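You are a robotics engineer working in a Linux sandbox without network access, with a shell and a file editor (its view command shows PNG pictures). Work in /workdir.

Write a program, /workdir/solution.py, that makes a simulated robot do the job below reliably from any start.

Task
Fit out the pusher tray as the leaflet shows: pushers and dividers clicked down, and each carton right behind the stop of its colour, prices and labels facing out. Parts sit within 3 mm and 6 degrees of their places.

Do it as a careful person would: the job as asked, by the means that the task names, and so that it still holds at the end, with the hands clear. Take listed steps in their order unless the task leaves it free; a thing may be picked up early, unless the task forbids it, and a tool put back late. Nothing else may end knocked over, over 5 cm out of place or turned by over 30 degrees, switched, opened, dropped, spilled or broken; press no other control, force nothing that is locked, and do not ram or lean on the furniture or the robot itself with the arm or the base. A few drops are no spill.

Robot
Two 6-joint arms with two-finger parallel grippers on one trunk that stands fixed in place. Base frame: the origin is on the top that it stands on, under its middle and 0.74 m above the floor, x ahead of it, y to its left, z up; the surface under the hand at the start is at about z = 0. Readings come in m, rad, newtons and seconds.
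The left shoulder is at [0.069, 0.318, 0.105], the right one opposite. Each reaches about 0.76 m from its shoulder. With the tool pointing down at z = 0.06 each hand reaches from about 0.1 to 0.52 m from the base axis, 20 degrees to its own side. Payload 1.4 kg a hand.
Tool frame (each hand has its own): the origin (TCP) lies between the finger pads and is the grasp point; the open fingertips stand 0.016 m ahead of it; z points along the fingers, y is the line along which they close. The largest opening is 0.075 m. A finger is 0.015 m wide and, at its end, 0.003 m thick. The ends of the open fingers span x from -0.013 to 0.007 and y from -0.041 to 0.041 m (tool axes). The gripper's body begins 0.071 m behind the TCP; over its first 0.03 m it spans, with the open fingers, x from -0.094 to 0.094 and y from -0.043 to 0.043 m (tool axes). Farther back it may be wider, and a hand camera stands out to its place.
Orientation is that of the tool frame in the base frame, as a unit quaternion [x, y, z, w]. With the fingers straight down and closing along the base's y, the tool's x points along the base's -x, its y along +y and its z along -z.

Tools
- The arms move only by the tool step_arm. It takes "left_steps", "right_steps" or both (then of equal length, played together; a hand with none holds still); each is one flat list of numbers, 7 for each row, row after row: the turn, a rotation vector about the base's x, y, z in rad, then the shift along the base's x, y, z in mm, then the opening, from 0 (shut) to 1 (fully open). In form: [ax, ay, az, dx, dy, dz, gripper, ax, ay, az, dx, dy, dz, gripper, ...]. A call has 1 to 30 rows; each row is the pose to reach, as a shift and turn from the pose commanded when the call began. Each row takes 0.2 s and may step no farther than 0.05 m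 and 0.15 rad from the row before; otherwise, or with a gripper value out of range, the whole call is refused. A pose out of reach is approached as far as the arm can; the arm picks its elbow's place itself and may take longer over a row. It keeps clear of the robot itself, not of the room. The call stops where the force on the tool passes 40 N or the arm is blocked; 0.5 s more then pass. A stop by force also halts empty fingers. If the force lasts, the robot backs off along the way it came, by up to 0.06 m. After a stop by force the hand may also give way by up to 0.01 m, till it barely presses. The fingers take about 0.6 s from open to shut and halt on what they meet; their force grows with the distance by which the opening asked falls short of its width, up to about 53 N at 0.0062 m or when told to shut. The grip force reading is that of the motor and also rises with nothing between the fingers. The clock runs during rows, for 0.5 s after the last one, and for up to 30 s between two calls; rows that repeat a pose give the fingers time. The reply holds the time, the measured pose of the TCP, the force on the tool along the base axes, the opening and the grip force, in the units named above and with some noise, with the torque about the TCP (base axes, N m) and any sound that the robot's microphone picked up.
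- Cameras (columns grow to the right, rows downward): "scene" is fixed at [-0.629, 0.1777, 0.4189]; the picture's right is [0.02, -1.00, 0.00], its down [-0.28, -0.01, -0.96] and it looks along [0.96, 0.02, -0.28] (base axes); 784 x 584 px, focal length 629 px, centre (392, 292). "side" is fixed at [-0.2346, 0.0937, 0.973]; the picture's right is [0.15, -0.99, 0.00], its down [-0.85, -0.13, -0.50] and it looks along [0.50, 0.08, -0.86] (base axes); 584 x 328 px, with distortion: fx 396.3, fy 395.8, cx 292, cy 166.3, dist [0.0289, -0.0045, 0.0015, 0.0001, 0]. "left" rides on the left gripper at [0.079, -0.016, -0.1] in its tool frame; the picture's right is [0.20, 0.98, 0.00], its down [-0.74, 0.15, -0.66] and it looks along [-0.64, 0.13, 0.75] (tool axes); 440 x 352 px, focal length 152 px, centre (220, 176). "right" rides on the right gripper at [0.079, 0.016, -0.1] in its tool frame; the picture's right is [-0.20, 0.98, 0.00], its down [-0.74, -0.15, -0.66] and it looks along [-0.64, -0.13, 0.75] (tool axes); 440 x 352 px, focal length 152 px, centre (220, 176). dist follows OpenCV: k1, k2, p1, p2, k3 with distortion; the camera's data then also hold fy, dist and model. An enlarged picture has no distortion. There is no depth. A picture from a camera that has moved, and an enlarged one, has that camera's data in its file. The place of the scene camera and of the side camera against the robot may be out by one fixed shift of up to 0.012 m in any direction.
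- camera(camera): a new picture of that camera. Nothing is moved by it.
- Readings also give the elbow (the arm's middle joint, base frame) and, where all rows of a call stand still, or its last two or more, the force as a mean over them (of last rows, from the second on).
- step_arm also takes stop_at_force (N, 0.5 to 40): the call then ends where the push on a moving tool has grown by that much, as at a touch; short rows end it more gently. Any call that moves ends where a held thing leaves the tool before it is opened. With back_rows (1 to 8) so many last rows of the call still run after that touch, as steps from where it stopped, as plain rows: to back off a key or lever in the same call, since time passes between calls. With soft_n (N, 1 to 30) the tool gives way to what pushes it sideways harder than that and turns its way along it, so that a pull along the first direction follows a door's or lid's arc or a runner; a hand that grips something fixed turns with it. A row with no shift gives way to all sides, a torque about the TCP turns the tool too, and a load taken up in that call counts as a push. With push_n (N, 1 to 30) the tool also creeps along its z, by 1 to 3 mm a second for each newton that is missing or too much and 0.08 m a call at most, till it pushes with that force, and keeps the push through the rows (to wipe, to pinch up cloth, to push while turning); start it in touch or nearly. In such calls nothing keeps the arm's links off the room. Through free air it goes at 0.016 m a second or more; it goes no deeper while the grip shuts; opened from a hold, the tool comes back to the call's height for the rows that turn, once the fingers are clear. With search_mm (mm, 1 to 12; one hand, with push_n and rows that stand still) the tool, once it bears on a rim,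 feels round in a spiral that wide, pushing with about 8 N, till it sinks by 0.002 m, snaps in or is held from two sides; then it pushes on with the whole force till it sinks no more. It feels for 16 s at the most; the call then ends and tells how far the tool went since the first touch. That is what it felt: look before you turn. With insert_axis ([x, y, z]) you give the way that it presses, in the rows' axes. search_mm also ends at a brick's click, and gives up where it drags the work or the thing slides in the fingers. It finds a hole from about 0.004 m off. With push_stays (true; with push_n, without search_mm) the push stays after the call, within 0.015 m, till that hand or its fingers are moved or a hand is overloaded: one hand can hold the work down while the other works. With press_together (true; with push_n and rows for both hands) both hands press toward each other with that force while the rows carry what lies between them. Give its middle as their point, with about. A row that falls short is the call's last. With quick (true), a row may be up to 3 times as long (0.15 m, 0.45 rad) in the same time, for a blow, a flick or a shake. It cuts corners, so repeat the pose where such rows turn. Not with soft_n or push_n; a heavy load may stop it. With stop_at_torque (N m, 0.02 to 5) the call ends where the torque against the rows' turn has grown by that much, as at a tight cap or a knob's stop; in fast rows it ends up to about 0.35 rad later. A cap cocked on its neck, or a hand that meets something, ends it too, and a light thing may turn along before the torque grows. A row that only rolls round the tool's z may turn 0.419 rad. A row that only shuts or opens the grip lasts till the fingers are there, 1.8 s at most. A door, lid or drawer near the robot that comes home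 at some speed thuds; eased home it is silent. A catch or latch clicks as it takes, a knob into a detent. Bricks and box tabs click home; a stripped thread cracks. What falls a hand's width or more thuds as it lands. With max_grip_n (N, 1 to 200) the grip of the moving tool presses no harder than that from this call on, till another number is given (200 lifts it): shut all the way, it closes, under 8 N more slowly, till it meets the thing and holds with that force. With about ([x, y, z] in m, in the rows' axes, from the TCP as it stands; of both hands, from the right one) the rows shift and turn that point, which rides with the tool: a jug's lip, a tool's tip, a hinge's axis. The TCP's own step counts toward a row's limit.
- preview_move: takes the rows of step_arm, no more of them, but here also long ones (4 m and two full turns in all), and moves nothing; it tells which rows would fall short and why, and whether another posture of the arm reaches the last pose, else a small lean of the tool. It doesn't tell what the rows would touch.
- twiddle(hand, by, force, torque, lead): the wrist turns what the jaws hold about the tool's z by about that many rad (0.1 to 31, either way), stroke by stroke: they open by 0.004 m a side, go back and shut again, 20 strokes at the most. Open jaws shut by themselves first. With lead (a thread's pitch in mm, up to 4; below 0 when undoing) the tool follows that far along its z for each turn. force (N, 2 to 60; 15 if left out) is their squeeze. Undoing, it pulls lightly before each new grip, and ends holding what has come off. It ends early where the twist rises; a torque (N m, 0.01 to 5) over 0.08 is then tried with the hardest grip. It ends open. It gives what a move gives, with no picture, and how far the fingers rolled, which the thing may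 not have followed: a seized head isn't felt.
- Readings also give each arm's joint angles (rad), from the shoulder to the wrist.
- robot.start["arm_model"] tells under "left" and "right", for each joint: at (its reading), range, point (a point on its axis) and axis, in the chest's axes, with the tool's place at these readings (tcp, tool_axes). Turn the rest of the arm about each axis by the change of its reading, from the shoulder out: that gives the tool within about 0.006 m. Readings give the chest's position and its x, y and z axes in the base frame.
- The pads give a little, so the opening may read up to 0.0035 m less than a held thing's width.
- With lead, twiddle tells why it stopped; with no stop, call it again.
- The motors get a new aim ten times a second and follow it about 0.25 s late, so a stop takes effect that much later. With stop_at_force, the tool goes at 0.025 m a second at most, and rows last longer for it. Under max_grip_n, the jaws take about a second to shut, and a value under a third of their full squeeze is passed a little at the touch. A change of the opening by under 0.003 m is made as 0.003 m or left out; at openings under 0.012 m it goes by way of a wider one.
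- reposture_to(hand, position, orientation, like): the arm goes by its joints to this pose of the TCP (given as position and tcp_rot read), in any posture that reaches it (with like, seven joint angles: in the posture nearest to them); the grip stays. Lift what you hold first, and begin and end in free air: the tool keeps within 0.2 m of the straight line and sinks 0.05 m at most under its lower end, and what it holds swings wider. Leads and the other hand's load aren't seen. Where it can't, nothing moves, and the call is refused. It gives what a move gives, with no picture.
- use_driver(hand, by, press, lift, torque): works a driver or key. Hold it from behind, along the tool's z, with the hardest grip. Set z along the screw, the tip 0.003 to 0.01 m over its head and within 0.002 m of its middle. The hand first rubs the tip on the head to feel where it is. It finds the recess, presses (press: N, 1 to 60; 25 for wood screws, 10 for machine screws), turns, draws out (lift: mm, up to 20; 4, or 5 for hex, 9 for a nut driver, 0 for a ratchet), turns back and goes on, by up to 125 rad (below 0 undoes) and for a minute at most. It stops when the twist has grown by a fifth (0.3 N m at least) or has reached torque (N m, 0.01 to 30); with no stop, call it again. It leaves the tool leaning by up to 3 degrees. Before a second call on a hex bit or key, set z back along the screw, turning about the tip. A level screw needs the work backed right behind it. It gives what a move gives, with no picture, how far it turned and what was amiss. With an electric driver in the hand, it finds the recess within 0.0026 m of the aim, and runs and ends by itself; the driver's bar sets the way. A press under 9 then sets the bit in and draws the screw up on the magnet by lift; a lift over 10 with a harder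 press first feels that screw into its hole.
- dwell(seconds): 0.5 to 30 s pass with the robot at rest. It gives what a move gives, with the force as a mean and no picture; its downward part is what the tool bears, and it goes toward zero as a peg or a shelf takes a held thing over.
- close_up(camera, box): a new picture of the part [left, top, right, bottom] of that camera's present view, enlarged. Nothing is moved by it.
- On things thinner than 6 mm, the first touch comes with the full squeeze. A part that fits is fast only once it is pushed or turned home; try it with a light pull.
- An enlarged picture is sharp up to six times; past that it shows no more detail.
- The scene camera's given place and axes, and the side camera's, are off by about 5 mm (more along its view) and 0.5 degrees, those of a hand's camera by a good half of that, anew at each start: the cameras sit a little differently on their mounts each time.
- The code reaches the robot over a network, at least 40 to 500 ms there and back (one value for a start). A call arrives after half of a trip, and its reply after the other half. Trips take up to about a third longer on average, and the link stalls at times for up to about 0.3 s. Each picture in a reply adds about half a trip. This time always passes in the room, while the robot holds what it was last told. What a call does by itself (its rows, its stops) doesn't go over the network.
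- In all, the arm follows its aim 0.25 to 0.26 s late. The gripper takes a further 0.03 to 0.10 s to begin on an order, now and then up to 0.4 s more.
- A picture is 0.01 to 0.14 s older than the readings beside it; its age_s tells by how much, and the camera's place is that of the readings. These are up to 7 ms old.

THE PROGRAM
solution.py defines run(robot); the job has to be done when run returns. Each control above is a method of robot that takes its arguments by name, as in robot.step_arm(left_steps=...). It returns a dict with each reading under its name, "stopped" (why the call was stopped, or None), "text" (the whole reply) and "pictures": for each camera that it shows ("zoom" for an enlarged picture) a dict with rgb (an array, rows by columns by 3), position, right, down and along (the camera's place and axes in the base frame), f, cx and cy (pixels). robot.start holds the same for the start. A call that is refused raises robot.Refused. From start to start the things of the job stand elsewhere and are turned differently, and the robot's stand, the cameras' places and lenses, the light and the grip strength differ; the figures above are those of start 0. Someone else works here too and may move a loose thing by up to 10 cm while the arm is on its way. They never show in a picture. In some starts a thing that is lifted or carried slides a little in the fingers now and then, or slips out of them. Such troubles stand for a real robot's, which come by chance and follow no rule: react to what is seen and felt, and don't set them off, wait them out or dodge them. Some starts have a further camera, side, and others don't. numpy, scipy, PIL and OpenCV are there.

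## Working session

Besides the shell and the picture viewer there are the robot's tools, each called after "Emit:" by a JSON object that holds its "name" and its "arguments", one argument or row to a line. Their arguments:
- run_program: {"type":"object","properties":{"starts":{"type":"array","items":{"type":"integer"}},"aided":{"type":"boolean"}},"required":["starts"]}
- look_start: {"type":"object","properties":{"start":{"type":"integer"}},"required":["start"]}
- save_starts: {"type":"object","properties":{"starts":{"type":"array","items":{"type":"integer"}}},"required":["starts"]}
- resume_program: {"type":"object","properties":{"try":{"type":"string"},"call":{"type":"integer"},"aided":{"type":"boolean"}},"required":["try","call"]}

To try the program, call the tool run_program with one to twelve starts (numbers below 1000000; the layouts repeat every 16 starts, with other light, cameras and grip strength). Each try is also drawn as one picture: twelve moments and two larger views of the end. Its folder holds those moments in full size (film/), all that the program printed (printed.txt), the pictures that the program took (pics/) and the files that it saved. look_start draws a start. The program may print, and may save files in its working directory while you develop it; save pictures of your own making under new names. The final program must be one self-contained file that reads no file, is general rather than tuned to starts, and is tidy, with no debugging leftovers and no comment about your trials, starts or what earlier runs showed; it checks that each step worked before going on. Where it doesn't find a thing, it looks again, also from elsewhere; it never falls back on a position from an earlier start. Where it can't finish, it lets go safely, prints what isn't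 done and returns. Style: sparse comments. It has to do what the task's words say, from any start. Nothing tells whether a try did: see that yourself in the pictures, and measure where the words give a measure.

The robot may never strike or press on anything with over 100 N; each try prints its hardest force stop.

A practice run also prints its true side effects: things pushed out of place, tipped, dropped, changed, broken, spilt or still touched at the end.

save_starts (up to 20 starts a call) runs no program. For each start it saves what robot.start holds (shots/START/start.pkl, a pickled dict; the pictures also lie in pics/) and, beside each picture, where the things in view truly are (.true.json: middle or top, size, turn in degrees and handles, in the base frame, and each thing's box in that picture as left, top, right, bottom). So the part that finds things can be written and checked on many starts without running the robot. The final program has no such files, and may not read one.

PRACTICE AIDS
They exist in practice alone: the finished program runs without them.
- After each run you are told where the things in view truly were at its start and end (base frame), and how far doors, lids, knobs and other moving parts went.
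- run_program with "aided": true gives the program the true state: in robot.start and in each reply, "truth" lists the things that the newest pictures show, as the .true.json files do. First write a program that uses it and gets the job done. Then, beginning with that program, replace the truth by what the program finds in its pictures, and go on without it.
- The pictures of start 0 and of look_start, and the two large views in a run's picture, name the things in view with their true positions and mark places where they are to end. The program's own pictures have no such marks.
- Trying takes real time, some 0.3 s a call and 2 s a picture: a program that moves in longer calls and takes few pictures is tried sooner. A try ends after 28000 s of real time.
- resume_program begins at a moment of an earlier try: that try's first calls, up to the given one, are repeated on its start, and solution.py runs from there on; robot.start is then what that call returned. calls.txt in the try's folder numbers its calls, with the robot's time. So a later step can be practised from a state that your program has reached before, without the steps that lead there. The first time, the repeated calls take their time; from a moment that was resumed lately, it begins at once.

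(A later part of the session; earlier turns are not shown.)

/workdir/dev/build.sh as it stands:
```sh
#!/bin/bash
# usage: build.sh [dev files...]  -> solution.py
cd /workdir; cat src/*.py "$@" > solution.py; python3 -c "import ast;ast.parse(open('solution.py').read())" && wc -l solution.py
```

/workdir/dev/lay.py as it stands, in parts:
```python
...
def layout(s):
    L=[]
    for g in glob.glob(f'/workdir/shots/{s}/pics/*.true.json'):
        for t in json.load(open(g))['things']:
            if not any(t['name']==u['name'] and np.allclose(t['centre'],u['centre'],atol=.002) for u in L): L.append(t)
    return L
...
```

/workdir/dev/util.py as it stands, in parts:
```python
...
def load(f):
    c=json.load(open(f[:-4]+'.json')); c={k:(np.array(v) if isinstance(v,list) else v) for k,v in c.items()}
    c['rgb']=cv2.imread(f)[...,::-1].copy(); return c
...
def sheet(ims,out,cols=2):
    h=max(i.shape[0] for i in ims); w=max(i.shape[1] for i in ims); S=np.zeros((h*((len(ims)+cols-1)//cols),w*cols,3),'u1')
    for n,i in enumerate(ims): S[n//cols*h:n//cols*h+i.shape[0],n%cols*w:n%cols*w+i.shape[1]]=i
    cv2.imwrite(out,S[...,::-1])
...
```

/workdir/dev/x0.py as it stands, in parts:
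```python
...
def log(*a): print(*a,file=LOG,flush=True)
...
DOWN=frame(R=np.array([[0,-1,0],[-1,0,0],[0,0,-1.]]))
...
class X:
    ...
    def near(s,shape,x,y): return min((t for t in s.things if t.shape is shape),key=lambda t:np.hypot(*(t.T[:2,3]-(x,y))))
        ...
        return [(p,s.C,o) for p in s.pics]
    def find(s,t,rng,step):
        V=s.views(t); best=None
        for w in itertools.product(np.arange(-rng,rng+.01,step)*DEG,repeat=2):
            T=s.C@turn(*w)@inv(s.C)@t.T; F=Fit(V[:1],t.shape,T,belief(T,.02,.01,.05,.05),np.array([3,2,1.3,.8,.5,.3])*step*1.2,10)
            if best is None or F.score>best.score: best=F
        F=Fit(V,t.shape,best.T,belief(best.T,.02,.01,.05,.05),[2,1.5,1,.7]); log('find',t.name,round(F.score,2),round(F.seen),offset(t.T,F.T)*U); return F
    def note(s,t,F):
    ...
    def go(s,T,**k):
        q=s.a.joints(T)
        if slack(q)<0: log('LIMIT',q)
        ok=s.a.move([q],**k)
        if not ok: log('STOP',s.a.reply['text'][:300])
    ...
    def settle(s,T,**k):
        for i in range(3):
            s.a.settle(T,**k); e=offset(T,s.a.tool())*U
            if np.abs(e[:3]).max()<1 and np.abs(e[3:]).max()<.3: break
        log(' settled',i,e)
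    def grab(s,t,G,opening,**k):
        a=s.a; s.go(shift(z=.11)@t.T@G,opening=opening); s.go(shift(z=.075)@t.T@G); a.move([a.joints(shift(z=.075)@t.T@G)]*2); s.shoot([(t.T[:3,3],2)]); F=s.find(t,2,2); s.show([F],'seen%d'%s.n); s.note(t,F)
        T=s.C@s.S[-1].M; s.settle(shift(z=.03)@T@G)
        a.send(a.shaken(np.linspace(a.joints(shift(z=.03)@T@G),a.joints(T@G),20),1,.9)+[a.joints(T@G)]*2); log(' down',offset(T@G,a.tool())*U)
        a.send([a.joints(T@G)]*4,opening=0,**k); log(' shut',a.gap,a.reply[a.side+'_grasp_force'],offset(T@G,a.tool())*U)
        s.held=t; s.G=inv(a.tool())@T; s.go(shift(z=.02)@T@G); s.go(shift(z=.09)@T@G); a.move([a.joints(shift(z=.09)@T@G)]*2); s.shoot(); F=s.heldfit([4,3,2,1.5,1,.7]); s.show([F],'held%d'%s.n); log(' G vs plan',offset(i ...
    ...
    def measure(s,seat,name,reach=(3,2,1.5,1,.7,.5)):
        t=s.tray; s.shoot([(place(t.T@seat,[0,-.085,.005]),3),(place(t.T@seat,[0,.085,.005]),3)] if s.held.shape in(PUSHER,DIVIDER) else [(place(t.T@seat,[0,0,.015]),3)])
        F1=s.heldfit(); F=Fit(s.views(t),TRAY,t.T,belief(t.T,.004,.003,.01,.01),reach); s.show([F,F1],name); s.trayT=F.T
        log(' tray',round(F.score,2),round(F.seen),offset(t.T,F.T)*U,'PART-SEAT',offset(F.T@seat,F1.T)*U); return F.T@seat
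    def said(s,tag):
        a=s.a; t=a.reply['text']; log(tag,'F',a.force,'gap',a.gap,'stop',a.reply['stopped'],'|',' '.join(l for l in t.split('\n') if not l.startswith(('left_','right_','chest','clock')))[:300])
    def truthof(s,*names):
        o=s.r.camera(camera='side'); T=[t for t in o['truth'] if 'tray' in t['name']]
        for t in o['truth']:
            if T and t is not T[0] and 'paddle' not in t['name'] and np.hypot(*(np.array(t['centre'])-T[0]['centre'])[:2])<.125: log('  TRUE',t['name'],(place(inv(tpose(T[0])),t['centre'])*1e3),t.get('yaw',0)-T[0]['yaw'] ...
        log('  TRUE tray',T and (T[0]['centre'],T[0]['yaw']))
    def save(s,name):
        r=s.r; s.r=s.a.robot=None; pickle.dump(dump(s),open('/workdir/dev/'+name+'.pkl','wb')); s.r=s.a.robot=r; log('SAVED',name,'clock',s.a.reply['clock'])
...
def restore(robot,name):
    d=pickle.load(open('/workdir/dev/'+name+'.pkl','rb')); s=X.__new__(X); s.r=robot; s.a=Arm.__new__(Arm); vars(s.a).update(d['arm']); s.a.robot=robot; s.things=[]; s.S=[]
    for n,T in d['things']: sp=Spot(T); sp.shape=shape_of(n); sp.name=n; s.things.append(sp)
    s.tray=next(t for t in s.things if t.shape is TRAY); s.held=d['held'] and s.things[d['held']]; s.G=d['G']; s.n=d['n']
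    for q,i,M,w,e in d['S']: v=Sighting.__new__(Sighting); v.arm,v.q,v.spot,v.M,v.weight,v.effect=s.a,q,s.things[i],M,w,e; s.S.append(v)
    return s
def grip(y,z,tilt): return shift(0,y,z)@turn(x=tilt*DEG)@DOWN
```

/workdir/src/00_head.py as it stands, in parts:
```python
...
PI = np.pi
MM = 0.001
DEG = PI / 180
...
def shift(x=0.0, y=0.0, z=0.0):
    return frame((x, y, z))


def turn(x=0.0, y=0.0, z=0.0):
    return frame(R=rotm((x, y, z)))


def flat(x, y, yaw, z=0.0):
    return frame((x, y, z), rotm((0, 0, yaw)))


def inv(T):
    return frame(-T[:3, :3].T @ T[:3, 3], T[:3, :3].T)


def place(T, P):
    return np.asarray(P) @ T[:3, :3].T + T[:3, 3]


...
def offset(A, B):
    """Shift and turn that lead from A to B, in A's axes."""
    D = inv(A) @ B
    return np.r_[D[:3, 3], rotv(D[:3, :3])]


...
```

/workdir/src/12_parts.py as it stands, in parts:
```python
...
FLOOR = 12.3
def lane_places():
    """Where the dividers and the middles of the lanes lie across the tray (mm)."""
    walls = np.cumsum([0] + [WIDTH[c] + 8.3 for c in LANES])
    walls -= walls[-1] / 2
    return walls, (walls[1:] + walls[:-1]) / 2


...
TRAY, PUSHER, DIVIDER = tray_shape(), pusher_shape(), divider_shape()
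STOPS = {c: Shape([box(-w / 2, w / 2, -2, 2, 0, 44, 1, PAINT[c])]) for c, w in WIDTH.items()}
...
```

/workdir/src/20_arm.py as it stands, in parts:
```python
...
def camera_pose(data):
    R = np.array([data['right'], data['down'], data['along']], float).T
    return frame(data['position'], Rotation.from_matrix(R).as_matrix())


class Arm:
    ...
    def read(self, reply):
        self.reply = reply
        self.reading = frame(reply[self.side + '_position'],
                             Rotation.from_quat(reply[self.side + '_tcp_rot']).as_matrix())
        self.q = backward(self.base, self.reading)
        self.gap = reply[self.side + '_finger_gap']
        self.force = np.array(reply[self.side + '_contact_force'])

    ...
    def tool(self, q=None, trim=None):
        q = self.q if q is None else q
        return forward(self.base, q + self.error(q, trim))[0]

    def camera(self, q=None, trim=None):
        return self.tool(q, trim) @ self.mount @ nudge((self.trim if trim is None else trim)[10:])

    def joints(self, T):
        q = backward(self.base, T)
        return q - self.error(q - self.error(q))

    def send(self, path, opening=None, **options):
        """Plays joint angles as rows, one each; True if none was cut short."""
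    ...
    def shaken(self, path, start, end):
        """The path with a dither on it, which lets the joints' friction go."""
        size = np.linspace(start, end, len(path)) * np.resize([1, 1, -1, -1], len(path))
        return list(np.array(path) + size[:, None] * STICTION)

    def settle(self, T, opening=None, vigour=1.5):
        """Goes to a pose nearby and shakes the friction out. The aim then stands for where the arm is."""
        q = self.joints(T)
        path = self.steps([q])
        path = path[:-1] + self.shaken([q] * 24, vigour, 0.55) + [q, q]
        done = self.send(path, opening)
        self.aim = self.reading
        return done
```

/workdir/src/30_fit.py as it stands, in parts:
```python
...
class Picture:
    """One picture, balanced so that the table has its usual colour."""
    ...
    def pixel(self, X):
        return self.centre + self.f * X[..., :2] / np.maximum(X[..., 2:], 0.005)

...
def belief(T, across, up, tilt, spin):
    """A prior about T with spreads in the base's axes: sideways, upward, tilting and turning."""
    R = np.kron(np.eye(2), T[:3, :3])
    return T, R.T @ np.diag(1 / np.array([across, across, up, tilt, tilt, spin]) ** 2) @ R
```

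```bash
cd /workdir/runs/010_start13; tail -n +7 log.txt; python3 -c "
import cv2,numpy as np
a=cv2.imread('m2.png');c=cv2.imread('m4.png')
cv2.imwrite('/workdir/v/a.png',cv2.resize(np.vstack([a,c]),None,fx=.7,fy=.7,interpolation=cv2.INTER_AREA))"
```

```text
trim [-1.5 -0.3  0.7  3.5  0.5 -1.2 -0.4  0.2  0.4  0.7] [-2.  -1.4 -0.5 -0.1 -0.1 -0. ]
SAVED s13cal clock 42.0
find pusher track 0.73 114 [ 1.3 -1.3  0.5  0.3  0.  -0.2]
 settled 2 [-3.  -2.3 -3.6  0.4 -1.  -0. ]
 down [ 1.5  1.1 -6.3 -0.3  0.3  0.1]
 shut 0.0254 59.8 [ 1.6  0.9 -6.4 -0.2  0.2  0.1]
 held 0.77 62 [-0.6 -2.4  0.9  0.8  0.1  0.1] sd [0.2 0.5 0.7 0.7 0.5 0.4]
 G vs plan [ 0.5 -0.7 -5.7  0.9 -0.1  0.2]
 settled 1 [-0.  -0.5  0.2 -0.   0.3 -0.1]
 held 0.8 211 [ 0.2 -0.9  1.8 -0.   0.1  0.1] sd [0.1 0.2 0.3 0.3 0.2 0.1]
 tray 0.91 144 [ 1.3 -2.8  0.6  0.2 -0.2  0. ] PART-SEAT [-0.6  2.1 16.8 -0.4  0.4  0.1]
 settled 0 [ 0.2 -0.6  0.3  0.1 -0.2  0.2]
 held 0.8 209 [-0.1  0.1 -0.1  0.2  0.1 -0.1] sd [0.1 0.2 0.3 0.3 0.2 0.1]
 tray 0.9 140 [ 2.  -2.7  0.6  0.2 -0.2 -0.1] PART-SEAT [-0.5  0.3 15.3  0.4 -0.1 -0.2]
 settled 0 [-1.   1.  -0.9 -0.1 -0.2 -0.2]
 held 0.79 211 [-0.1 -0.   0.  -0.   0.1 -0. ] sd [0.1 0.2 0.3 0.3 0.2 0.1]
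 tray 0.9 144 [ 1.4 -2.8  0.5  0.2 -0.3  0. ] PART-SEAT [-0.6  1.5 16.9  0.3  0.1 -0. ]
  TRUE pusher track [55.6  2.9 44. ] 0.0 0
  TRUE tray ([0.276, 0.3, 0.013], -95.0)
SAVED s13above clock 100.0
down F [-0.7  0.1 -0.9] gap 0.0251 stop None | left joints allow a turn about the tool's z of: [2.269, -1.92]
[ 1.1 -0.9 -7.9  0.  -0.2 -0. ]
 held 0.81 206 [-0. -0.  0. -0. -0. -0.] sd [0.1 0.2 0.3 0.2 0.2 0.1]
 tray 0.9 137 [ 1.4 -2.8  0.4  0.1 -0.2 -0. ] PART-SEAT [ 0.4 -0.5  8.   0.3 -0.1 -0. ]
  TRUE pusher track [56.9 -0.  36. ] 1.0 1
  TRUE tray ([0.276, 0.3, 0.013], -95.0)
press 0 F [1.4 0.5 0.9] gap 0.0251 stop None | left joints allow a turn about the tool's z of: [2.269, -1.92]
[ 0.1 -0.3  4.4  0.1 -0.   0.1]
press -0.004 F [ 0.7 -0.1  2.2] gap 0.0251 stop None | left joints allow a turn about the tool's z of: [2.269, -1.92]
[ 0.4 -0.8  2.2  0.1 -0.2 -0. ]
press -0.008 F [2.4 0.  5.2] gap 0.0251 stop None | left joints allow a turn about the tool's z of: [2.269, -1.92]
[ 0.6 -0.8  1.9  0.1 -0.2 -0. ]
press -0.012 F [ 2.7 -0.1  7.1] gap 0.0251 stop None | left joints allow a turn about the tool's z of: [2.269, -1.92]
[ 1.1 -1.2  1.6  0.1 -0.2 -0. ]
press -0.018 F [ 4.4 -0.6 12.4] gap 0.0251 stop None | left joints allow a turn about the tool's z of: [2.269, -1.92]
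[ 0.7 -0.8  1.   0.1 -0.4  0.1]
press -0.025 F [ 3.5 -0.7 16.2] gap 0.0251 stop None | left joints allow a turn about the tool's z of: [2.269, -1.92]
[ 0.4 -0.6 -0.   0.5 -0.4  0.1]
 held 0.82 179 [-0.1 -0.2  0.7 -0.3  0.3 -0. ] sd [0.1 0.2 0.3 0.3 0.2 0.2]
 tray 0.91 136 [ 1.4 -2.5 -1.4  0.2 -0.3  0.1] PART-SEAT [ 0.2 -1.   2.5  0.2 -0.   0. ]
  TRUE pusher track [55.9 -0.1 30. ] 1.0 1
  TRUE tray ([0.276, 0.3, 0.013], -95.0)
```

View /workdir/v/a.png

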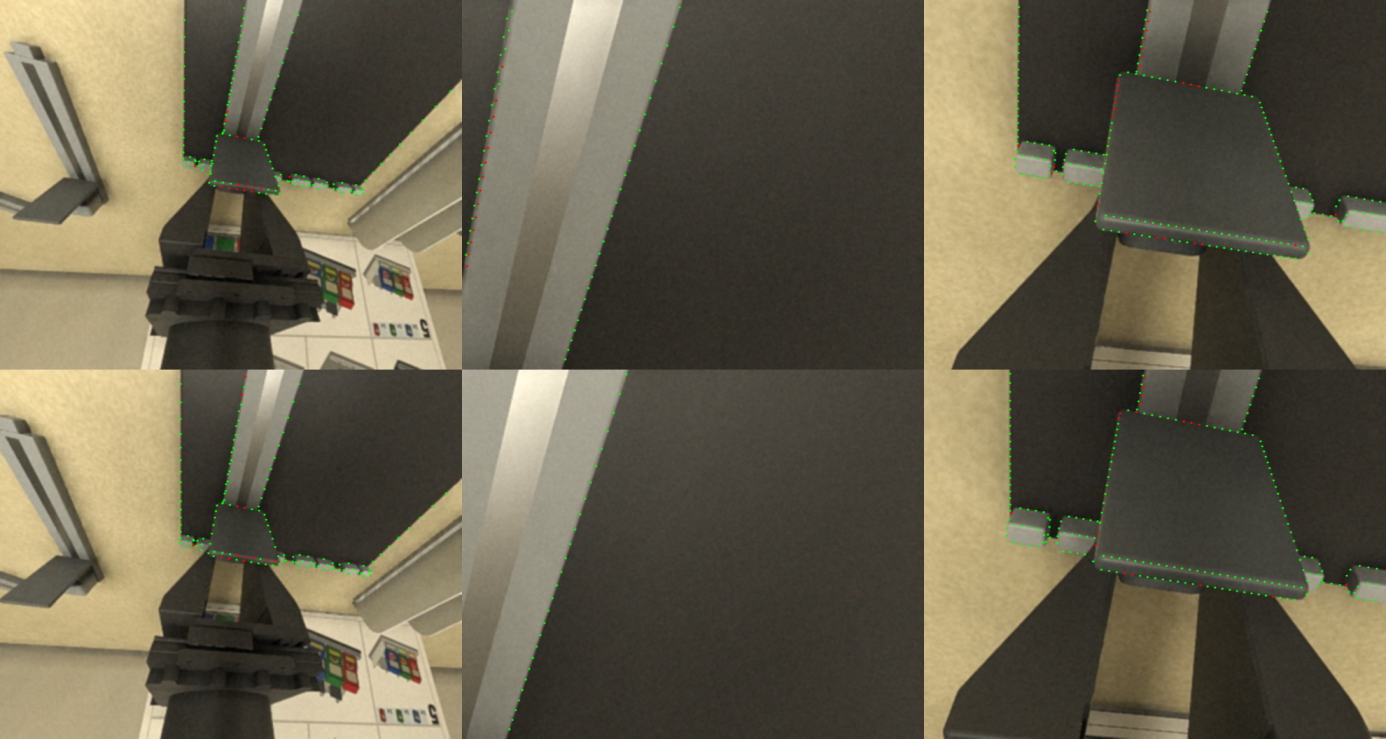

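```bash
cd /workdir; grep -n -E " (42.0|100.0) s" runs/010_start13/calls.txt; cat > solution.py <<'E'
import numpy as np
def run(robot):
    def say(o,tag):
        t=robot.camera(camera='side')['truth']
        print(tag,o['left_position'],o['left_contact_force'],o['left_finger_gap'],[(x['centre'],x['tilt']) for x in t if 'track' in x['name']][:1],[l for l in o['text'].split('\n') if not l.startswith(('left','right','chest','clock'))],[k for k in o if not k.startswith(('left','right','chest','clock'))] if tag==0 else '')
    for i in range(4):
        say(robot.step_arm(left_steps=[0,0,0,0,0,-4,0]+[0,0,0,0,0,-8,0]*3),i)
    say(robot.step_arm(left_steps=[0,0,0,0,0,25,0]+[0,0,0,0,0,55,0]*3),'relax')
    say(robot.step_arm(left_steps=[0,0,0,0,0,6,0]*3),'pull')
    say(robot.step_arm(left_steps=[0,0,0,0,0,6,0]*3),'pull')
    say(robot.step_arm(left_steps=[0,0,0,0,0,6,0]*3),'pull')
    say(robot.step_arm(left_steps=[0,0,0,0,0,6,0]*3),'pull')
E
```

```text
19:19 42.0 s step_arm
20:20 42.0 s camera
46:46 100.0 s step_arm
```

Emit:
{"name": "resume_program", "arguments": {
  "try": "010_start13",
  "call": 65,
  "aided": true
}}

```text
start 13: the program ran to its end; ended at 135 s after 18 calls; force stops 0; side effects: pusher is still touched; picture: runs/011_start13/film.png
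truly, at the start (base frame, m): shelf tray middle [0.276, 0.3, 0.013], turned -95.0 degrees; red lane stop middle [0.134, 0.499, 0.034], turned -106.0 degrees; hot spice carton middle [0.093, 0.024, 0.048], turned -101.0 degrees; green lane stop middle [0.177, 0.649, 0.034], turned -106.0 degrees; stew spice carton middle [0.152, 0.123, 0.048], turned -16.0 degrees; blue lane stop middle [0.155, 0.574, 0.034], turned -106.0 degrees; fish spice carton middle [0.191, 0.045, 0.048], turned -82.0 degrees; pusher track middle [0.338, 0.139, 0.017], turned -84.0 degrees; pusher track middle [0.363, 0.07, 0.017], turned -96.0 degrees; pusher track middle [0.434, -0.101, 0.017], turned 144.0 degrees; shelf divider middle [0.367, 0.452, 0.026], turned -97.0 degrees; shelf divider middle [0.365, 0.506, 0.026], turned -88.0 degrees; shelf divider middle [0.325, 0.546, 0.026], turned -88.0 degrees; shelf divider middle [0.355, 0.615, 0.026], turned -76.0 degrees; pusher paddle middle [0.379, 0.144, 0.033], slid to 0.0002 (shut 0.0, open 0.114); pusher paddle middle [0.409, -0.134, 0.033], slid to 0.0002 (shut 0.0, open 0.114)
truly, at the end (base frame, m): shelf tray middle [0.276, 0.3, 0.013], turned -95.0 degrees; red lane stop middle [0.134, 0.499, 0.034], turned -106.0 degrees; hot spice carton middle [0.093, 0.024, 0.048], turned -101.0 degrees; green lane stop middle [0.177, 0.649, 0.034], turned -106.0 degrees; stew spice carton middle [0.152, 0.123, 0.048], turned -16.0 degrees; blue lane stop middle [0.155, 0.574, 0.034], turned -106.0 degrees; fish spice carton middle [0.191, 0.045, 0.048], turned -82.0 degrees; pusher track middle [0.277, 0.243, 0.046], turned -95.0 degrees; pusher track middle [0.363, 0.07, 0.017], turned -96.0 degrees; pusher track middle [0.434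, -0.101, 0.017], turned 144.0 degrees; shelf divider middle [0.367, 0.452, 0.026], turned -97.0 degrees; shelf divider middle [0.365, 0.506, 0.026], turned -88.0 degrees; shelf divider middle [0.325, 0.546, 0.026], turned -88.0 degrees; shelf divider middle [0.355, 0.615, 0.026], turned -76.0 degrees; pusher paddle middle [0.319, 0.24, 0.06], slid to 0.0002 (shut 0.0, open 0.114); pusher paddle middle [0.409, -0.134, 0.033], slid to 0.0002 (shut 0.0, open 0.114)
truly, parts that move: pusher paddle slides from 0 (shut) to 114 (open) mm: 0.2 at the start, 0.2 to 0.2 on the way, 0.2 at the end
0 [0.3394, 0.2354, 0.0401] [1.9, -0.2, 20.8] 0.0251 [([0.275, 0.244, 0.03], 1)] [] ['stopped', 'text', 'truth', 'pictures']
1 [0.3373, 0.2357, 0.0386] [2.0, 0.2, 24.9] 0.0251 [([0.275, 0.244, 0.03], 1)] [] 
2 [0.3374, 0.2354, 0.0381] [2.7, -0.9, 28.1] 0.0251 [([0.275, 0.244, 0.03], 1)] [] 
3 [0.3375, 0.2352, 0.0363] [2.3, -0.7, 33.2] 0.0251 [([0.275, 0.244, 0.03], 1)] [] 
relax [0.3386, 0.2357, 0.0426] [-1.5, 1.0, 0.6] 0.0251 [([0.275, 0.244, 0.03], 1)] [] 
pull [0.3389, 0.2354, 0.0439] [-2.2, 1.0, -1.7] 0.0251 [([0.276, 0.243, 0.031], 1)] [] 
pull [0.3389, 0.2354, 0.0479] [-2.5, 0.3, -2.3] 0.0251 [([0.276, 0.243, 0.035], 1)] [] 
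pull [0.3392, 0.2358, 0.0536] [-2.0, 0.3, -1.0] 0.0251 [([0.276, 0.243, 0.041], 1)] [] 
pull [0.3403, 0.235, 0.0583] [-1.5, 0.7, -2.0] 0.0251 [([0.277, 0.243, 0.046], 1)] []
```

```bash
cd /workdir; cat >> dev/x0.py <<'E'
def slide(x,T0,T1,n,v=1.0,**k):
    a=x.a; q0,q1=a.joints(T0),a.joints(T1); return a.send(a.shaken(np.linspace(q0,q1,n),v,v)+[q1]*2,**k)
def insert(x,seat,hover,tag,err=(0,0,0),deep=(-.004,-.012,-.02)):
    a=x.a; S=x.tray.T@seat; E=flat(err[0]*MM,err[1]*MM,err[2]*DEG)
    x.go(shift(z=.07)@S@inv(x.G)); x.go(shift(z=hover+.015)@S@inv(x.G))
    for i in range(2):
        x.settle(S@E@shift(z=hover)@inv(x.G)); S=x.measure(seat,tag+'%d'%i)
    x.settle(S@E@shift(z=hover)@inv(x.G)); x.truthof(); z0=hover
    for z in deep:
        slide(x,S@E@shift(z=z0)@inv(x.G),S@E@shift(z=z)@inv(x.G),int(4+abs(z-z0)*1000)); z0=z; x.said('press %g'%z); log('   ',offset(S,a.tool()@x.G)*U); x.truthof()
    return S
def letgo(x,S,opening):
    a=x.a; T=S@inv(x.G); x.go(T); x.said('relaxed'); a.send([a.joints(T)]*4,opening=opening); x.held.T=S; x.held=None; slide(x,T,shift(z=.03)@T,10); x.go(shift(z=.08)@T); x.truthof()
E
sed -i "s/x.said('relaxed')/x.said('relaxed')/; s/' '.join(l for l in t.split('\\\\n') if not l.startswith(('left_','right_','chest','clock')))/' '.join(l for l in t.split('\\\\n') if not l.startswith(('left','right','chest','clock')))/; s/        log('  TRUE tray'.*//" dev/x0.py
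sed -i "s/if T and t is not T\[0\] and 'paddle' not in t\['name'\] and/if T and t is not T[0] and any(k in t['name'] for k in s.watch) and/" dev/x0.py
cat > dev/x1.py <<'E'
def run(robot):
    x=restore(robot,'s13above'); a=x.a; x.watch=['track']
    walls,lanes=lane_places()
    S=insert(x,shift(lanes[2]*MM,0,FLOOR*MM),.016,'p',deep=(-.004,-.012)); letgo(x,S,.04)
    P=S@shift(0,-.012,.026)@turn(z=PI/2)@DOWN; x.go(shift(z=.07)@P,opening=0); x.settle(shift(z=.015)@P); z0=.015
    for z in(-.005,-.012,-.02,-.028,-.036,-.044):
        x.go(shift(z=z)@P); x.said('push %g'%z); log('   ',offset(P,a.tool())*U); x.truthof()
    x.go(P); x.go(shift(z=.09)@P); x.truthof(); x.save('s13p1'); x.watch=['divider']
    d=x.near(DIVIDER,.352,.452); G=grip(0,.042,0); x.go(shift(z=.11)@d.T@G); x.grab(d,G,.03); x.save('s13d')
    S=insert(x,shift(walls[3]*MM,0,FLOOR*MM),.016,'d',deep=(-.004,-.012,-.02,-.03,-.04)); letgo(x,S,.02); x.save('s13d1'); x.watch=['blue lane']
    d=x.near(STOPS['blue'],.352,.452); G=shift(z=.042)@turn(z=PI/2)@DOWN; x.go(shift(z=.11)@d.T@G); x.grab(d,G,.03); x.save('s13s')
    S=insert(x,shift(lanes[2]*MM,-.0907,FLOOR*MM),.02,'s',deep=(-.004,-.012,-.02,-.03)); letgo(x,S,.02); x.save('s13s1')
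E
dev/build.sh dev/x0.py dev/x1.py
```

```text
720 solution.py
```

Emit:
{"name": "resume_program", "arguments": {
  "try": "010_start13",
  "call": 46,
  "aided": true
}}

```text
start 13: the program crashed; ended at 195 s after 51 calls; force stops 0; side effects: none; picture: runs/012_start13/film.png
truly, at the start (base frame, m): shelf tray middle [0.276, 0.3, 0.013], turned -95.0 degrees; red lane stop middle [0.134, 0.499, 0.034], turned -106.0 degrees; hot spice carton middle [0.093, 0.024, 0.048], turned -101.0 degrees; green lane stop middle [0.177, 0.649, 0.034], turned -106.0 degrees; stew spice carton middle [0.152, 0.123, 0.048], turned -16.0 degrees; blue lane stop middle [0.155, 0.574, 0.034], turned -106.0 degrees; fish spice carton middle [0.191, 0.045, 0.048], turned -82.0 degrees; pusher track middle [0.338, 0.139, 0.017], turned -84.0 degrees; pusher track middle [0.363, 0.07, 0.017], turned -96.0 degrees; pusher track middle [0.434, -0.101, 0.017], turned 144.0 degrees; shelf divider middle [0.367, 0.452, 0.026], turned -97.0 degrees; shelf divider middle [0.365, 0.506, 0.026], turned -88.0 degrees; shelf divider middle [0.325, 0.546, 0.026], turned -88.0 degrees; shelf divider middle [0.355, 0.615, 0.026], turned -76.0 degrees; pusher paddle middle [0.379, 0.144, 0.033], slid to 0.0002 (shut 0.0, open 0.114); pusher paddle middle [0.409, -0.134, 0.033], slid to 0.0002 (shut 0.0, open 0.114)
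truly, at the end (base frame, m): shelf tray middle [0.276, 0.3, 0.013], turned -95.0 degrees; red lane stop middle [0.134, 0.499, 0.034], turned -106.0 degrees; hot spice carton middle [0.093, 0.024, 0.048], turned -101.0 degrees; green lane stop middle [0.177, 0.649, 0.034], turned -106.0 degrees; stew spice carton middle [0.152, 0.123, 0.048], turned -16.0 degrees; blue lane stop middle [0.155, 0.574, 0.034], turned -106.0 degrees; fish spice carton middle [0.191, 0.045, 0.048], turned -82.0 degrees; pusher track middle [0.275, 0.243, 0.029], turned -95.0 degrees; pusher track middle [0.363, 0.07, 0.017], turned -96.0 degrees; pusher track middle [0.434, -0.101, 0.017], turned 144.0 degrees; shelf divider middle [0.367, 0.452, 0.026], turned -97.0 degrees; shelf divider middle [0.365, 0.506, 0.026], turned -88.0 degrees; shelf divider middle [0.325, 0.546, 0.026], turned -88.0 degrees; shelf divider middle [0.355, 0.615, 0.026], turned -76.0 degrees; pusher paddle middle [0.317, 0.24, 0.045], slid to 0.0002 (shut 0.0, open 0.114); pusher paddle middle [0.409, -0.134, 0.033], slid to 0.0002 (shut 0.0, open 0.114)
truly, parts that move: pusher paddle slides from 0 (shut) to 114 (open) mm: 0.2 at the start, 0.2 to 0.2 on the way, 0.2 at the end
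Traceback (most recent call last):
  File "solution.py", line 717, in run
    d=x.near(DIVIDER,.352,.452); G=grip(0,.042,0); x.go(shift(z=.11)@d.T@G); x.grab(d,G,.03); x.save('s13d')
                                                                             ~~~~~~^^^^^^^^^
  File "solution.py", line 668, in grab
    T=s.C@s.S[-1].M; s.settle(shift(z=.03)@T@G)
                     ~~~~~~~~^^^^^^^^^^^^^^^^^^
  File "solution.py", line 663, in settle
    s.a.settle(T,**k); e=offset(T,s.a.tool())*U
    ~~~~~~~~~~^^^^^^^
  File "solution.py", line 338, in settle
    done = self.send(path, opening)
  File "solution.py", line 308, in send
    self.read(self.robot.step_arm(**{self.side + '_steps': np.ravel(rows).tolist()}, **options))
              ~~~~~~~~~~~~~~~~~~~^^^^^^^^^^^^^^^^^^^^^^^^^^^^^^^^^^^^^^^^^^^^^^^^^^^^^^^^^^^^^^
Refused: row 1 steps farther than a row can; nothing moved
```

```bash
cd /workdir/runs/012_start13; cut -c1-170 log.txt | sed 's/  */ /g'
```

```text
 settled 2 [ 1.4 0.1 1.6 -0.1 0.2 0. ]
 held 0.8 225 [-0.2 0.1 -0.1 0.1 0.1 -0.1] sd [0.1 0.2 0.2 0.2 0.2 0.1]
 tray 0.91 141 [ 0.9 -3. 0.6 0.2 -0.2 0.1] PART-SEAT [-1.1 1.8 13.8 -0.4 0.4 -0.2]
 settled 1 [ 0.2 0.6 -0.9 0. -0.1 0. ]
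 held 0.8 216 [-0.1 0.1 -0.1 0.1 0.1 -0.1] sd [0.1 0.2 0.3 0.3 0.2 0.1]
 tray 0.9 141 [ 1.6 -2.7 0.6 0.1 -0.3 0.1] PART-SEAT [-1.3 0.1 17.1 0.2 0.1 0. ]
 settled 1 [ 0.5 0. -0.6 -0.2 -0. -0.1]
 TRUE pusher track [55.8 0.9 45. ] 1.0 1
press -0.004 F [-0.3 0.6 1.7] gap 0.0251 stop None | 
 [-0.2 -0.6 2.2 0. -0.2 0.2]
 TRUE pusher track [55.9 -0.1 30. ] 1.0 1
press -0.012 F [ 2.1 -0.2 6.8] gap 0.0251 stop None | 
 [-0. -0.9 1.6 0. -0.2 0.1]
 TRUE pusher track [55.9 -0.1 30. ] 1.0 1
relaxed F [ 1. -0.2 3.5] gap 0.0251 stop None | 
 TRUE pusher track [56.8 1. 30. ] 1.0 1
 settled 2 [ 1. 0.4 0.2 -0.1 0.1 0. ]
push -0.005 F [0.5 0.1 2. ] gap 0.0 stop None | 
 [ 0.7 0.3 -2.2 0.2 0.1 -0.1]
 TRUE pusher track [56.8 1. 30. ] 1.0 1
push -0.012 F [ 0.4 -0.6 7.8] gap 0.0 stop None | 
 [ 0.3 -0.5 -1. 0.5 0.2 -0.1]
 TRUE pusher track [56.9 -0. 30. ] 0.0 1
push -0.02 F [-1.1 2.2 17.8] gap 0.0 stop None | 
 [ 1. -0.5 -0.3 0.6 0.1 -0. ]
 TRUE pusher track [56.8 1. 30. ] 0.0 1
push -0.028 F [-2.7 3.5 24.2] gap 0.0 stop None | heard: snap
 [1. 0.3 1.8 0.4 0.3 0. ]
 TRUE pusher track [56.9 -0. 29. ] 0.0 0
push -0.036 F [-3.9 5.7 29.8] gap 0.0 stop None | 
 [ 1. 2.6 4.4 -0.3 0.6 0. ]
 TRUE pusher track [56.9 -0. 29. ] 0.0 0
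push -0.044 F [-5.1 6.3 38.7] gap 0.0 stop None | 
 [ 1. 2.7 5.2 -0.2 1. 0.1]
 TRUE pusher track [56.9 -0. 29. ] 0.0 0
 TRUE pusher track [56.9 -0. 29. ] 0.0 0
SAVED s13p1 clock 189.6
find shelf divider 0.68 83 [ 4.7 -5.8 8.7 0.3 1.5 -1. ]
```

```bash
cd /workdir; grep -n "189.6" runs/012_start13/calls.txt; sed -i 's/path = path\[:-1\] + self.shaken(\[q\] \* 24, vigour, 0.55) + \[q, q\]/path += self.shaken([q] * 24, vigour, 0.55) + [q, q]/' src/20_arm.py
python3 - <<'E'
s=open('dev/x0.py').read()
s=s.replace("def find(s,t,rng,step):","def find(s,t,rng,step,pr=(.02,.01,.05,.05)):").replace("belief(T,.02,.01,.05,.05),np","belief(T,*pr),np").replace("belief(best.T,.02,.01,.05,.05)","belief(best.T if pr[1]>.005 else t.T,*pr)").replace("F=s.find(t,2,2); s.show","F=s.find(t,2,2,(.02,.0015,.008,.05)); s.show")
open('dev/x0.py','w').write(s)
L=open('dev/x1.py').read().split('\n'); i=next(i for i,l in enumerate(L) if 'DIVIDER' in l)
open('dev/x1.py','w').write('\n'.join(["def run(robot):","    x=restore(robot,'s13p1'); a=x.a; x.watch=['divider']; walls,lanes=lane_places()"]+L[i:]))
E
dev/build.sh dev/x0.py dev/x1.py; head -3 runs/012_start13/calls.txt
```

```text
89:89 189.6 s step_arm
90:90 189.6 s camera
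714 solution.py
1 3.5 s step_arm
2 3.5 s camera
3 3.6 s close_up
```

Emit:
{"name": "resume_program", "arguments": {
  "try": "012_start13",
  "call": 89,
  "aided": true
}}

```text
start 13: the program ran to its end; ended at 380 s after 85 calls; force stops 0; side effects: none; picture: runs/013_start13/film.png
truly, at the start (base frame, m): shelf tray middle [0.276, 0.3, 0.013], turned -95.0 degrees; red lane stop middle [0.134, 0.499, 0.034], turned -106.0 degrees; hot spice carton middle [0.093, 0.024, 0.048], turned -101.0 degrees; green lane stop middle [0.177, 0.649, 0.034], turned -106.0 degrees; stew spice carton middle [0.152, 0.123, 0.048], turned -16.0 degrees; blue lane stop middle [0.155, 0.574, 0.034], turned -106.0 degrees; fish spice carton middle [0.191, 0.045, 0.048], turned -82.0 degrees; pusher track middle [0.338, 0.139, 0.017], turned -84.0 degrees; pusher track middle [0.363, 0.07, 0.017], turned -96.0 degrees; pusher track middle [0.434, -0.101, 0.017], turned 144.0 degrees; shelf divider middle [0.367, 0.452, 0.026], turned -97.0 degrees; shelf divider middle [0.365, 0.506, 0.026], turned -88.0 degrees; shelf divider middle [0.325, 0.546, 0.026], turned -88.0 degrees; shelf divider middle [0.355, 0.615, 0.026], turned -76.0 degrees; pusher paddle middle [0.379, 0.144, 0.033], slid to 0.0002 (shut 0.0, open 0.114); pusher paddle middle [0.409, -0.134, 0.033], slid to 0.0002 (shut 0.0, open 0.114)
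truly, at the end (base frame, m): shelf tray middle [0.276, 0.3, 0.013], turned -95.0 degrees; red lane stop middle [0.134, 0.499, 0.034], turned -106.0 degrees; hot spice carton middle [0.093, 0.024, 0.048], turned -101.0 degrees; green lane stop middle [0.177, 0.649, 0.034], turned -106.0 degrees; stew spice carton middle [0.152, 0.123, 0.048], turned -16.0 degrees; blue lane stop middle [0.186, 0.25, 0.034], turned -95.0 degrees; fish spice carton middle [0.191, 0.045, 0.048], turned -82.0 degrees; pusher track middle [0.275, 0.243, 0.029], turned -95.0 degrees; pusher track middle [0.363, 0.07, 0.017], turned -96.0 degrees; pusher track middle [0.434, -0.101, 0.017], turned 144.0 degrees; shelf divider middle [0.273, 0.209, 0.038], turned -94.0 degrees; shelf divider middle [0.365, 0.506, 0.026], turned -88.0 degrees; shelf divider middle [0.325, 0.546, 0.026], turned -88.0 degrees; shelf divider middle [0.355, 0.615, 0.026], turned -76.0 degrees; pusher paddle middle [0.317, 0.24, 0.045], slid to 0.0002 (shut 0.0, open 0.114); pusher paddle middle [0.409, -0.134, 0.033], slid to 0.0002 (shut 0.0, open 0.114)
truly, parts that move: pusher paddle slides from 0 (shut) to 114 (open) mm: 0.2 at the start, 0.2 to 0.2 on the way, 0.2 at the end
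```

```bash
cd /workdir/runs/013_start13; cut -c1-170 log.txt | sed 's/  */ /g'; ls *.png
```

```text
find shelf divider 0.76 73 [-2.3 -0. 0.7 0. -0.1 -0.9]
 settled 2 [-1.5 1. 0.6 -0.1 -0.2 0.1]
 down [ 2.2 -2.1 -6.9 -0.1 -0. -0.3]
 shut 0.0022 59.8 [ 2.1 -2.4 -6.8 -0.1 -0. -0.1]
 held 0.75 40 [ 2.1 -0.8 -0.2 0.1 0.1 0.2] sd [ 0.8 0.7 10.3 2.1 1.5 0.3]
 G vs plan [-0.2 1.3 -7. 0.1 -0. 0.1]
SAVED s13d clock 225.0
 settled 1 [-0.6 -0. -0.2 0.1 -0.2 -0.1]
 held 0.83 142 [ 0.5 -0.1 0.7 -0. -0.3 -0.2] sd [0.3 0.3 4. 0.9 0.6 0.1]
 tray 0.86 360 [ 1.9 -2.2 0.2 -0.1 -0.5 0.1] PART-SEAT [-1.5 3.1 16. 0.3 0.1 -0.1]
 settled 0 [-0. 0.9 0.7 -0.2 0.2 -0.1]
 held 0.84 142 [ 0. -0.1 0.4 -0. 0.1 -0. ] sd [0.3 0.4 4.2 0.9 0.6 0.1]
 tray 0.85 391 [ 1.6 -2.4 0.5 -0.2 -0.5 0.1] PART-SEAT [-0.8 0.2 15.7 -0.1 0.2 0. ]
 settled 1 [0. 0.2 0.6 0.1 0. 0.2]
 TRUE shelf divider [89.9 0.9 53. ] 1.0 0
press -0.004 F [0. 0.3 2.3] gap 0.0022 stop None | 
 [ 0.4 -0.8 1.1 0.2 -0. 0.2]
 TRUE shelf divider [91. -0.1 39. ] 1.0 0
press -0.012 F [-0.3 0.8 6.8] gap 0.0022 stop None | 
 [ 0.6 -0.5 0.2 0.2 -0.4 0.1]
 TRUE shelf divider [89.9 0.9 39. ] 1.0 0
press -0.02 F [ 2.1 -1. 15.1] gap 0.0022 stop None | heard: snap
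 [ 0.6 -0.3 -0.8 0.4 -0.3 0. ]
 TRUE shelf divider [89.9 0.9 38. ] 1.0 0
press -0.03 F [ 2.5 -0.2 23.5] gap 0.0022 stop None | 
 [ 0.5 -1.5 -2.3 0.3 -0.3 -0.1]
 TRUE shelf divider [89.9 0.9 38. ] 1.0 0
press -0.04 F [ 0.7 0.6 29.8] gap 0.0022 stop None | 
 [ 0.9 -2.6 -3.6 0.4 -0.4 -0.2]
 TRUE shelf divider [89.9 0.9 38. ] 1.0 0
relaxed F [-2.3 1.3 -0.9] gap 0.0022 stop None | 
 TRUE shelf divider [89.9 0.9 38. ] 1.0 0
SAVED s13d1 clock 286.2
find blue lane stop 0.57 51 [-4.3 -1.8 -0. 0.1 -0. -0.7]
 settled 2 [-0.4 -0.7 -0.8 -0. -0.3 0. ]
 down [-0.5 0.6 -7.5 -0. -0.3 -0. ]
 shut 0.003 59.6 [-0.4 0.6 -7.3 -0. -0.2 -0.1]
 held 0.59 18 [-0.4 -1.2 0.3 0.1 0.1 0. ] sd [ 6.5 2.4 20.7 2.2 4.6 1.3]
 G vs plan [ 0.1 -0.5 -7. 0.2 -0.1 -0.1]
SAVED s13s clock 321.2
 settled 1 [-0.3 -0.7 -0.4 0.2 0. 0. ]
 held 0.73 51 [ 0.1 0.2 -0.3 0.1 0.5 0.2] sd [2.6 1. 8.8 0.9 2.9 0.8]
 tray 0.63 209 [ 0.3 -1. -0.3 -0.1 -0.1 -0. ] PART-SEAT [-0.7 2.1 20.4 0.4 0.5 0.2]
 settled 0 [-0.2 -0. 0.3 -0.3 -0. -0. ]
 held 0.81 52 [ 0.2 0.2 -0.1 0.3 0. 0. ] sd [2.3 1. 8.7 0.9 2.5 0.7]
 tray 0.64 213 [ 0.9 -1.3 0.4 -0.1 -0. -0.1] PART-SEAT [-1.1 0.5 19.1 -0.1 0.2 0.1]
 settled 1 [-0.6 0.5 0.6 -0.2 -0.1 -0.3]
 TRUE blue lane stop [ 57.7 -90.3 57. ] 1.0 1
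press -0.004 F [ 0.3 -0.4 0.1] gap 0.003 stop None | 
 [-0.1 -0.6 -1.3 0. 0.1 0. ]
 TRUE blue lane stop [ 57.7 -89.3 36. ] 0.0 1
press -0.012 F [0.5 0. 7.9] gap 0.003 stop None | 
 [ 0.1 -0.6 -3.2 0.2 -0.1 -0.1]
 TRUE blue lane stop [ 57.7 -89.3 34. ] 0.0 1
press -0.02 F [-1. 7.7 18.4] gap 0.003 stop None | 
 [ 0.9 -1.9 -4.7 0.1 -0.6 -0.2]
 TRUE blue lane stop [ 57.7 -89.3 34. ] 0.0 0
press -0.03 F [-3.9 9.5 27.7] gap 0.003 stop None | 
 [ 1.1 -4.3 -6.9 -0.1 -0.7 -0. ]
 TRUE blue lane stop [ 57.7 -90.3 34. ] 0.0 0
relaxed F [-1. 3.5 1.4] gap 0.003 stop None | 
 TRUE blue lane stop [ 57.7 -89.3 34. ] 0.0 0
SAVED s13s1 clock 379.7
d0.png
d1.png
film.png
held1.png
held2.png
s0.png
s1.png
seen1.png
seen2.png
```

```bash
cd /workdir; cat > dev/t13.py <<'E'
import glob
for f in sorted(glob.glob('src/*.py'))+['dev/util.py']: exec(open(f).read())
np.set_printoptions(precision=1)
O=pickle.load(open('dev/cal7b.pkl','rb'))
for side in('left','right'):
  for o in [o for o in O if o['side']==side and o['score']>.5][::2]:
    Tt=o['C']@inv(o['C0'])@o['Tr']
    print(side[0],o['q'],'TCP',o['Tr'][:3,3]*1e3,'err',(Tt[:3,3]-o['Tr'][:3,3])*1e3,'rot(tool)',offset(o['Tr'],Tt)[3:]/DEG)
E
python3 dev/t13.py | sed 's/  */ /g'; python3 dev/t5.py | sed 's/  */ /g'
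```

```text
l [-0.6 -0.5 2.2 0.9 1.8 -0.4] TCP [219.8 127.5 157.2] err [-4.3 -8.5 7.4] rot(tool) [ 0.5 -3.9 4. ]
l [-0.6 -0.1 1.5 1.3 1.3 0.9] TCP [350.2 209.4 252.4] err [-6.3 -7.8 8. ] rot(tool) [-3.2 -1.3 2.1]
l [-0.5 -0.4 1.9 1.3 1.7 1.5] TCP [271.3 199.3 201. ] err [-4.8 -7.4 7.7] rot(tool) [-3.9 0.9 3.4]
l [-0.7 -0.4 1.8 1.1 1.6 1.9] TCP [318.1 152.6 268.3] err [-7.4 -7.1 12.5] rot(tool) [-2.9 1.9 3. ]
l [-0.5 -0.3 1.7 1.1 1.1 0.8] TCP [331.4 255.4 259.5] err [-6.9 -7.9 9.8] rot(tool) [-2.5 -1.9 1.3]
l [-0.5 0.1 1.3 1.5 1.2 0.7] TCP [372.5 235. 254.1] err [-6.2 -7.7 6. ] rot(tool) [-2.8 -2.1 1.2]
l [-0.9 -0.4 1.8 1.2 1.7 -0.5] TCP [180.3 100. 219.4] err [ -9.2 -14.5 6.7] rot(tool) [ 0.7 -3.6 3.3]
l [-0.4 0.2 1.4 1.4 1.7 -0.3] TCP [324.4 150.1 172.9] err [-2. -9.2 1.6] rot(tool) [ 0. -3.9 3.5]
l [-0.4 -0. 1.8 1.3 2. 0.9] TCP [274.6 162.4 127.2] err [-2.4 -6.6 2. ] rot(tool) [-3.1 -1.2 4.3]
l [-0.1 -0.1 1.9 1.1 2. 1. ] TCP [328.4 248.3 134.4] err [-1.6 -2. 4.3] rot(tool) [-3.1 -1.1 4.7]
l [-0.6 -0.4 1.9 1.1 1.9 -0.2] TCP [225.8 114.4 223.1] err [-5.3 -9.4 7.5] rot(tool) [-0.7 -3.6 4.3]
r [ 0.8 0.2 1.4 1.3 1.7 -0.1] TCP [326.9 -87.7 186.1] err [-2.2 4.4 -3.1] rot(tool) [ 2. -1.1 0.8]
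r [0.4 0. 1.6 1.3 1.2 0.5] TCP [ 306.6 -123.8 190. ] err [-0.8 2.9 -4.8] rot(tool) [ 1.2 -1.9 0.4]
r [0.7 0.2 1.1 1.4 1.1 0.2] TCP [282.1 -16. 258.5] err [-1.6 4.4 -3.6] rot(tool) [ 1.9 -1.3 0.6]
left 25 joint rms mm 1.3 deg 0.21 
 mount [-2.95 -1.18 -0.78] [-0.09 -0.1 -0.02] x [-0.99 -0.09 -0.53 -3.01 -1.05 2.79]
left 25 joint+g rms mm 1.31 deg 0.2 
 mount [-2.95 -1.5 -0.36] [-0.08 -0.11 -0.03] x [-1. -0.26 -0.8 -3.02 -1.01 2.8 0.33 0.7 3.81 -3.28]
left 25 joint+g+play rms mm 1.29 deg 0.19 
 mount [-3.02 -1.43 -0.58] [-0.08 -0.12 -0.03] x [-0.98 -0.09 -0.97 -3.06 -1. 2.83 0.22 0.97 3.04 -2.98 0.07 0.03 0.03 0.02 0.03 0.1 ]
left 25 tcprot rms mm 2.53 deg 0.5 
 mount [ 3.62 -1.03 -0.58] [-0.11 -1.74 1.74] x [-0.25 -0.44 0.38 -0.5 -3.81 -0.35]
left 25 both rms mm 1.25 deg 0.18 
 mount [-2.83 -1.91 0.21] [-0.05 -0.14 -0.05] x [-0.95 -0.11 0.13 -0.11 -0.54 0.14 -0.37 0.39 -1.51 -2.89 -0.89 2.75 0.22 2.03 3.09 -3.99]
left 25 base+joint rms mm 1.19 deg 0.15 
 mount [-2.91 -2.05 0.31] [-0.05 -0.17 -0.07] x [-0.81 -0.11 0.12 -0.16 -1.02 -0.05 -0.28 0.7 -0.64 -3.51 -0.76 2.63 0.55 1.36 3.78 -4.8 0.14 0.02 0.03 0.03 0.06 0.12]
right 14 joint rms mm 1.37 deg 0.23 
 mount [ 0.46 -1.92 2.82] [-0.21 0.12 0.09] x [ 1.27 -0.58 0.94 -1.29 2.24 1.35]
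right 14 joint+g rms mm 1.24 deg 0.22 
 mount [ 0.42 -1.83 2.51] [-0.21 0.12 0.09] x [ 1.29 -0.25 3.74 -1.7 2.23 1.36 -0.78 -8.31 8.36 0.71]
right 14 joint+g+play rms mm 1.13 deg 0.2 
 mount [ 0.04 -1.8 2.36] [-0.17 0.13 0.11] x [ 1.34 -0.35 3.65 -1.66 2.26 1.42 -0.44 -8.2 6.4 1.06 0.09 0.11 0.08 0.01 0.07 0.09]
right 14 tcprot rms mm 1.33 deg 0.33 
 mount [ 1.92 -0.43 1.8 ] [-0.31 -0.87 0.95] x [-0.22 0.18 -0.13 -0.86 -1.96 -0.56]
right 14 both rms mm 1.0 deg 0.19 
 mount [-0.47 -1.81 2.78] [-0.16 0.12 0.12] x [-0.27 -0.02 -0.12 -0.48 -0.71 -0.4 0.79 0.62 1.37 -0.87 1.48 1.52 -1.3 -5.19 7.01 0.01]
right 14 base+joint rms mm 0.94 deg 0.15 
 mount [-0.86 -2.33 3.84] [-0.15 0.15 0.16] x [-0.35 -0.1 -0.25 -0.33 -0.83 0.21 0.32 0.6 -0.46 -0.79 1.54 1.63 -0.01 -0.42 3.98 -0.49 0.18 0.12 0.04 0.02 0.11 0.02]
```

```bash
cd /workdir; cat > dev/t14.py <<'E'
import glob
for f in sorted(glob.glob('src/*.py'))+['dev/util.py']: exec(open(f).read())
sys.path.append('dev'); import lay
ims=[]
for s in (3,10,5,14):
    S=pickle.load(open(f'shots/{s}/start.pkl','rb')); d=S['pictures']['scene']; C=camera_pose(d); im=d['rgb'].copy(); p=Picture(d)
    def ln(P,c):
        uv=p.pixel(place(inv(C),np.array(P,float))); cv2.polylines(im,[uv.astype(np.int32)],False,c,1,cv2.LINE_AA)
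    ln([(0,0,0),(0,0,.1),(-.1,0,.25),(-.2,0,.4)],(0,255,0))
    t=[t for t in lay.layout(s) if 'tray' in t['name']][0]; T=flat(*t['centre'][:2],t['yaw']*DEG)
    ln(place(T,[(-.3,.2,0),(.2,.2,0),(.2,.38,.265),(-.3,.38,.265),(-.3,.2,0)]),(255,0,255))
    ln(place(T,[(-.7,-.425,0),(.7,-.425,0),(.7,.425,0),(-.7,.425,0),(-.7,-.425,0)]),(0,255,255))
    ims.append(im)
sheet(ims,'v/a.png')
E
python3 dev/t14.py
```

```text
(no output)
```

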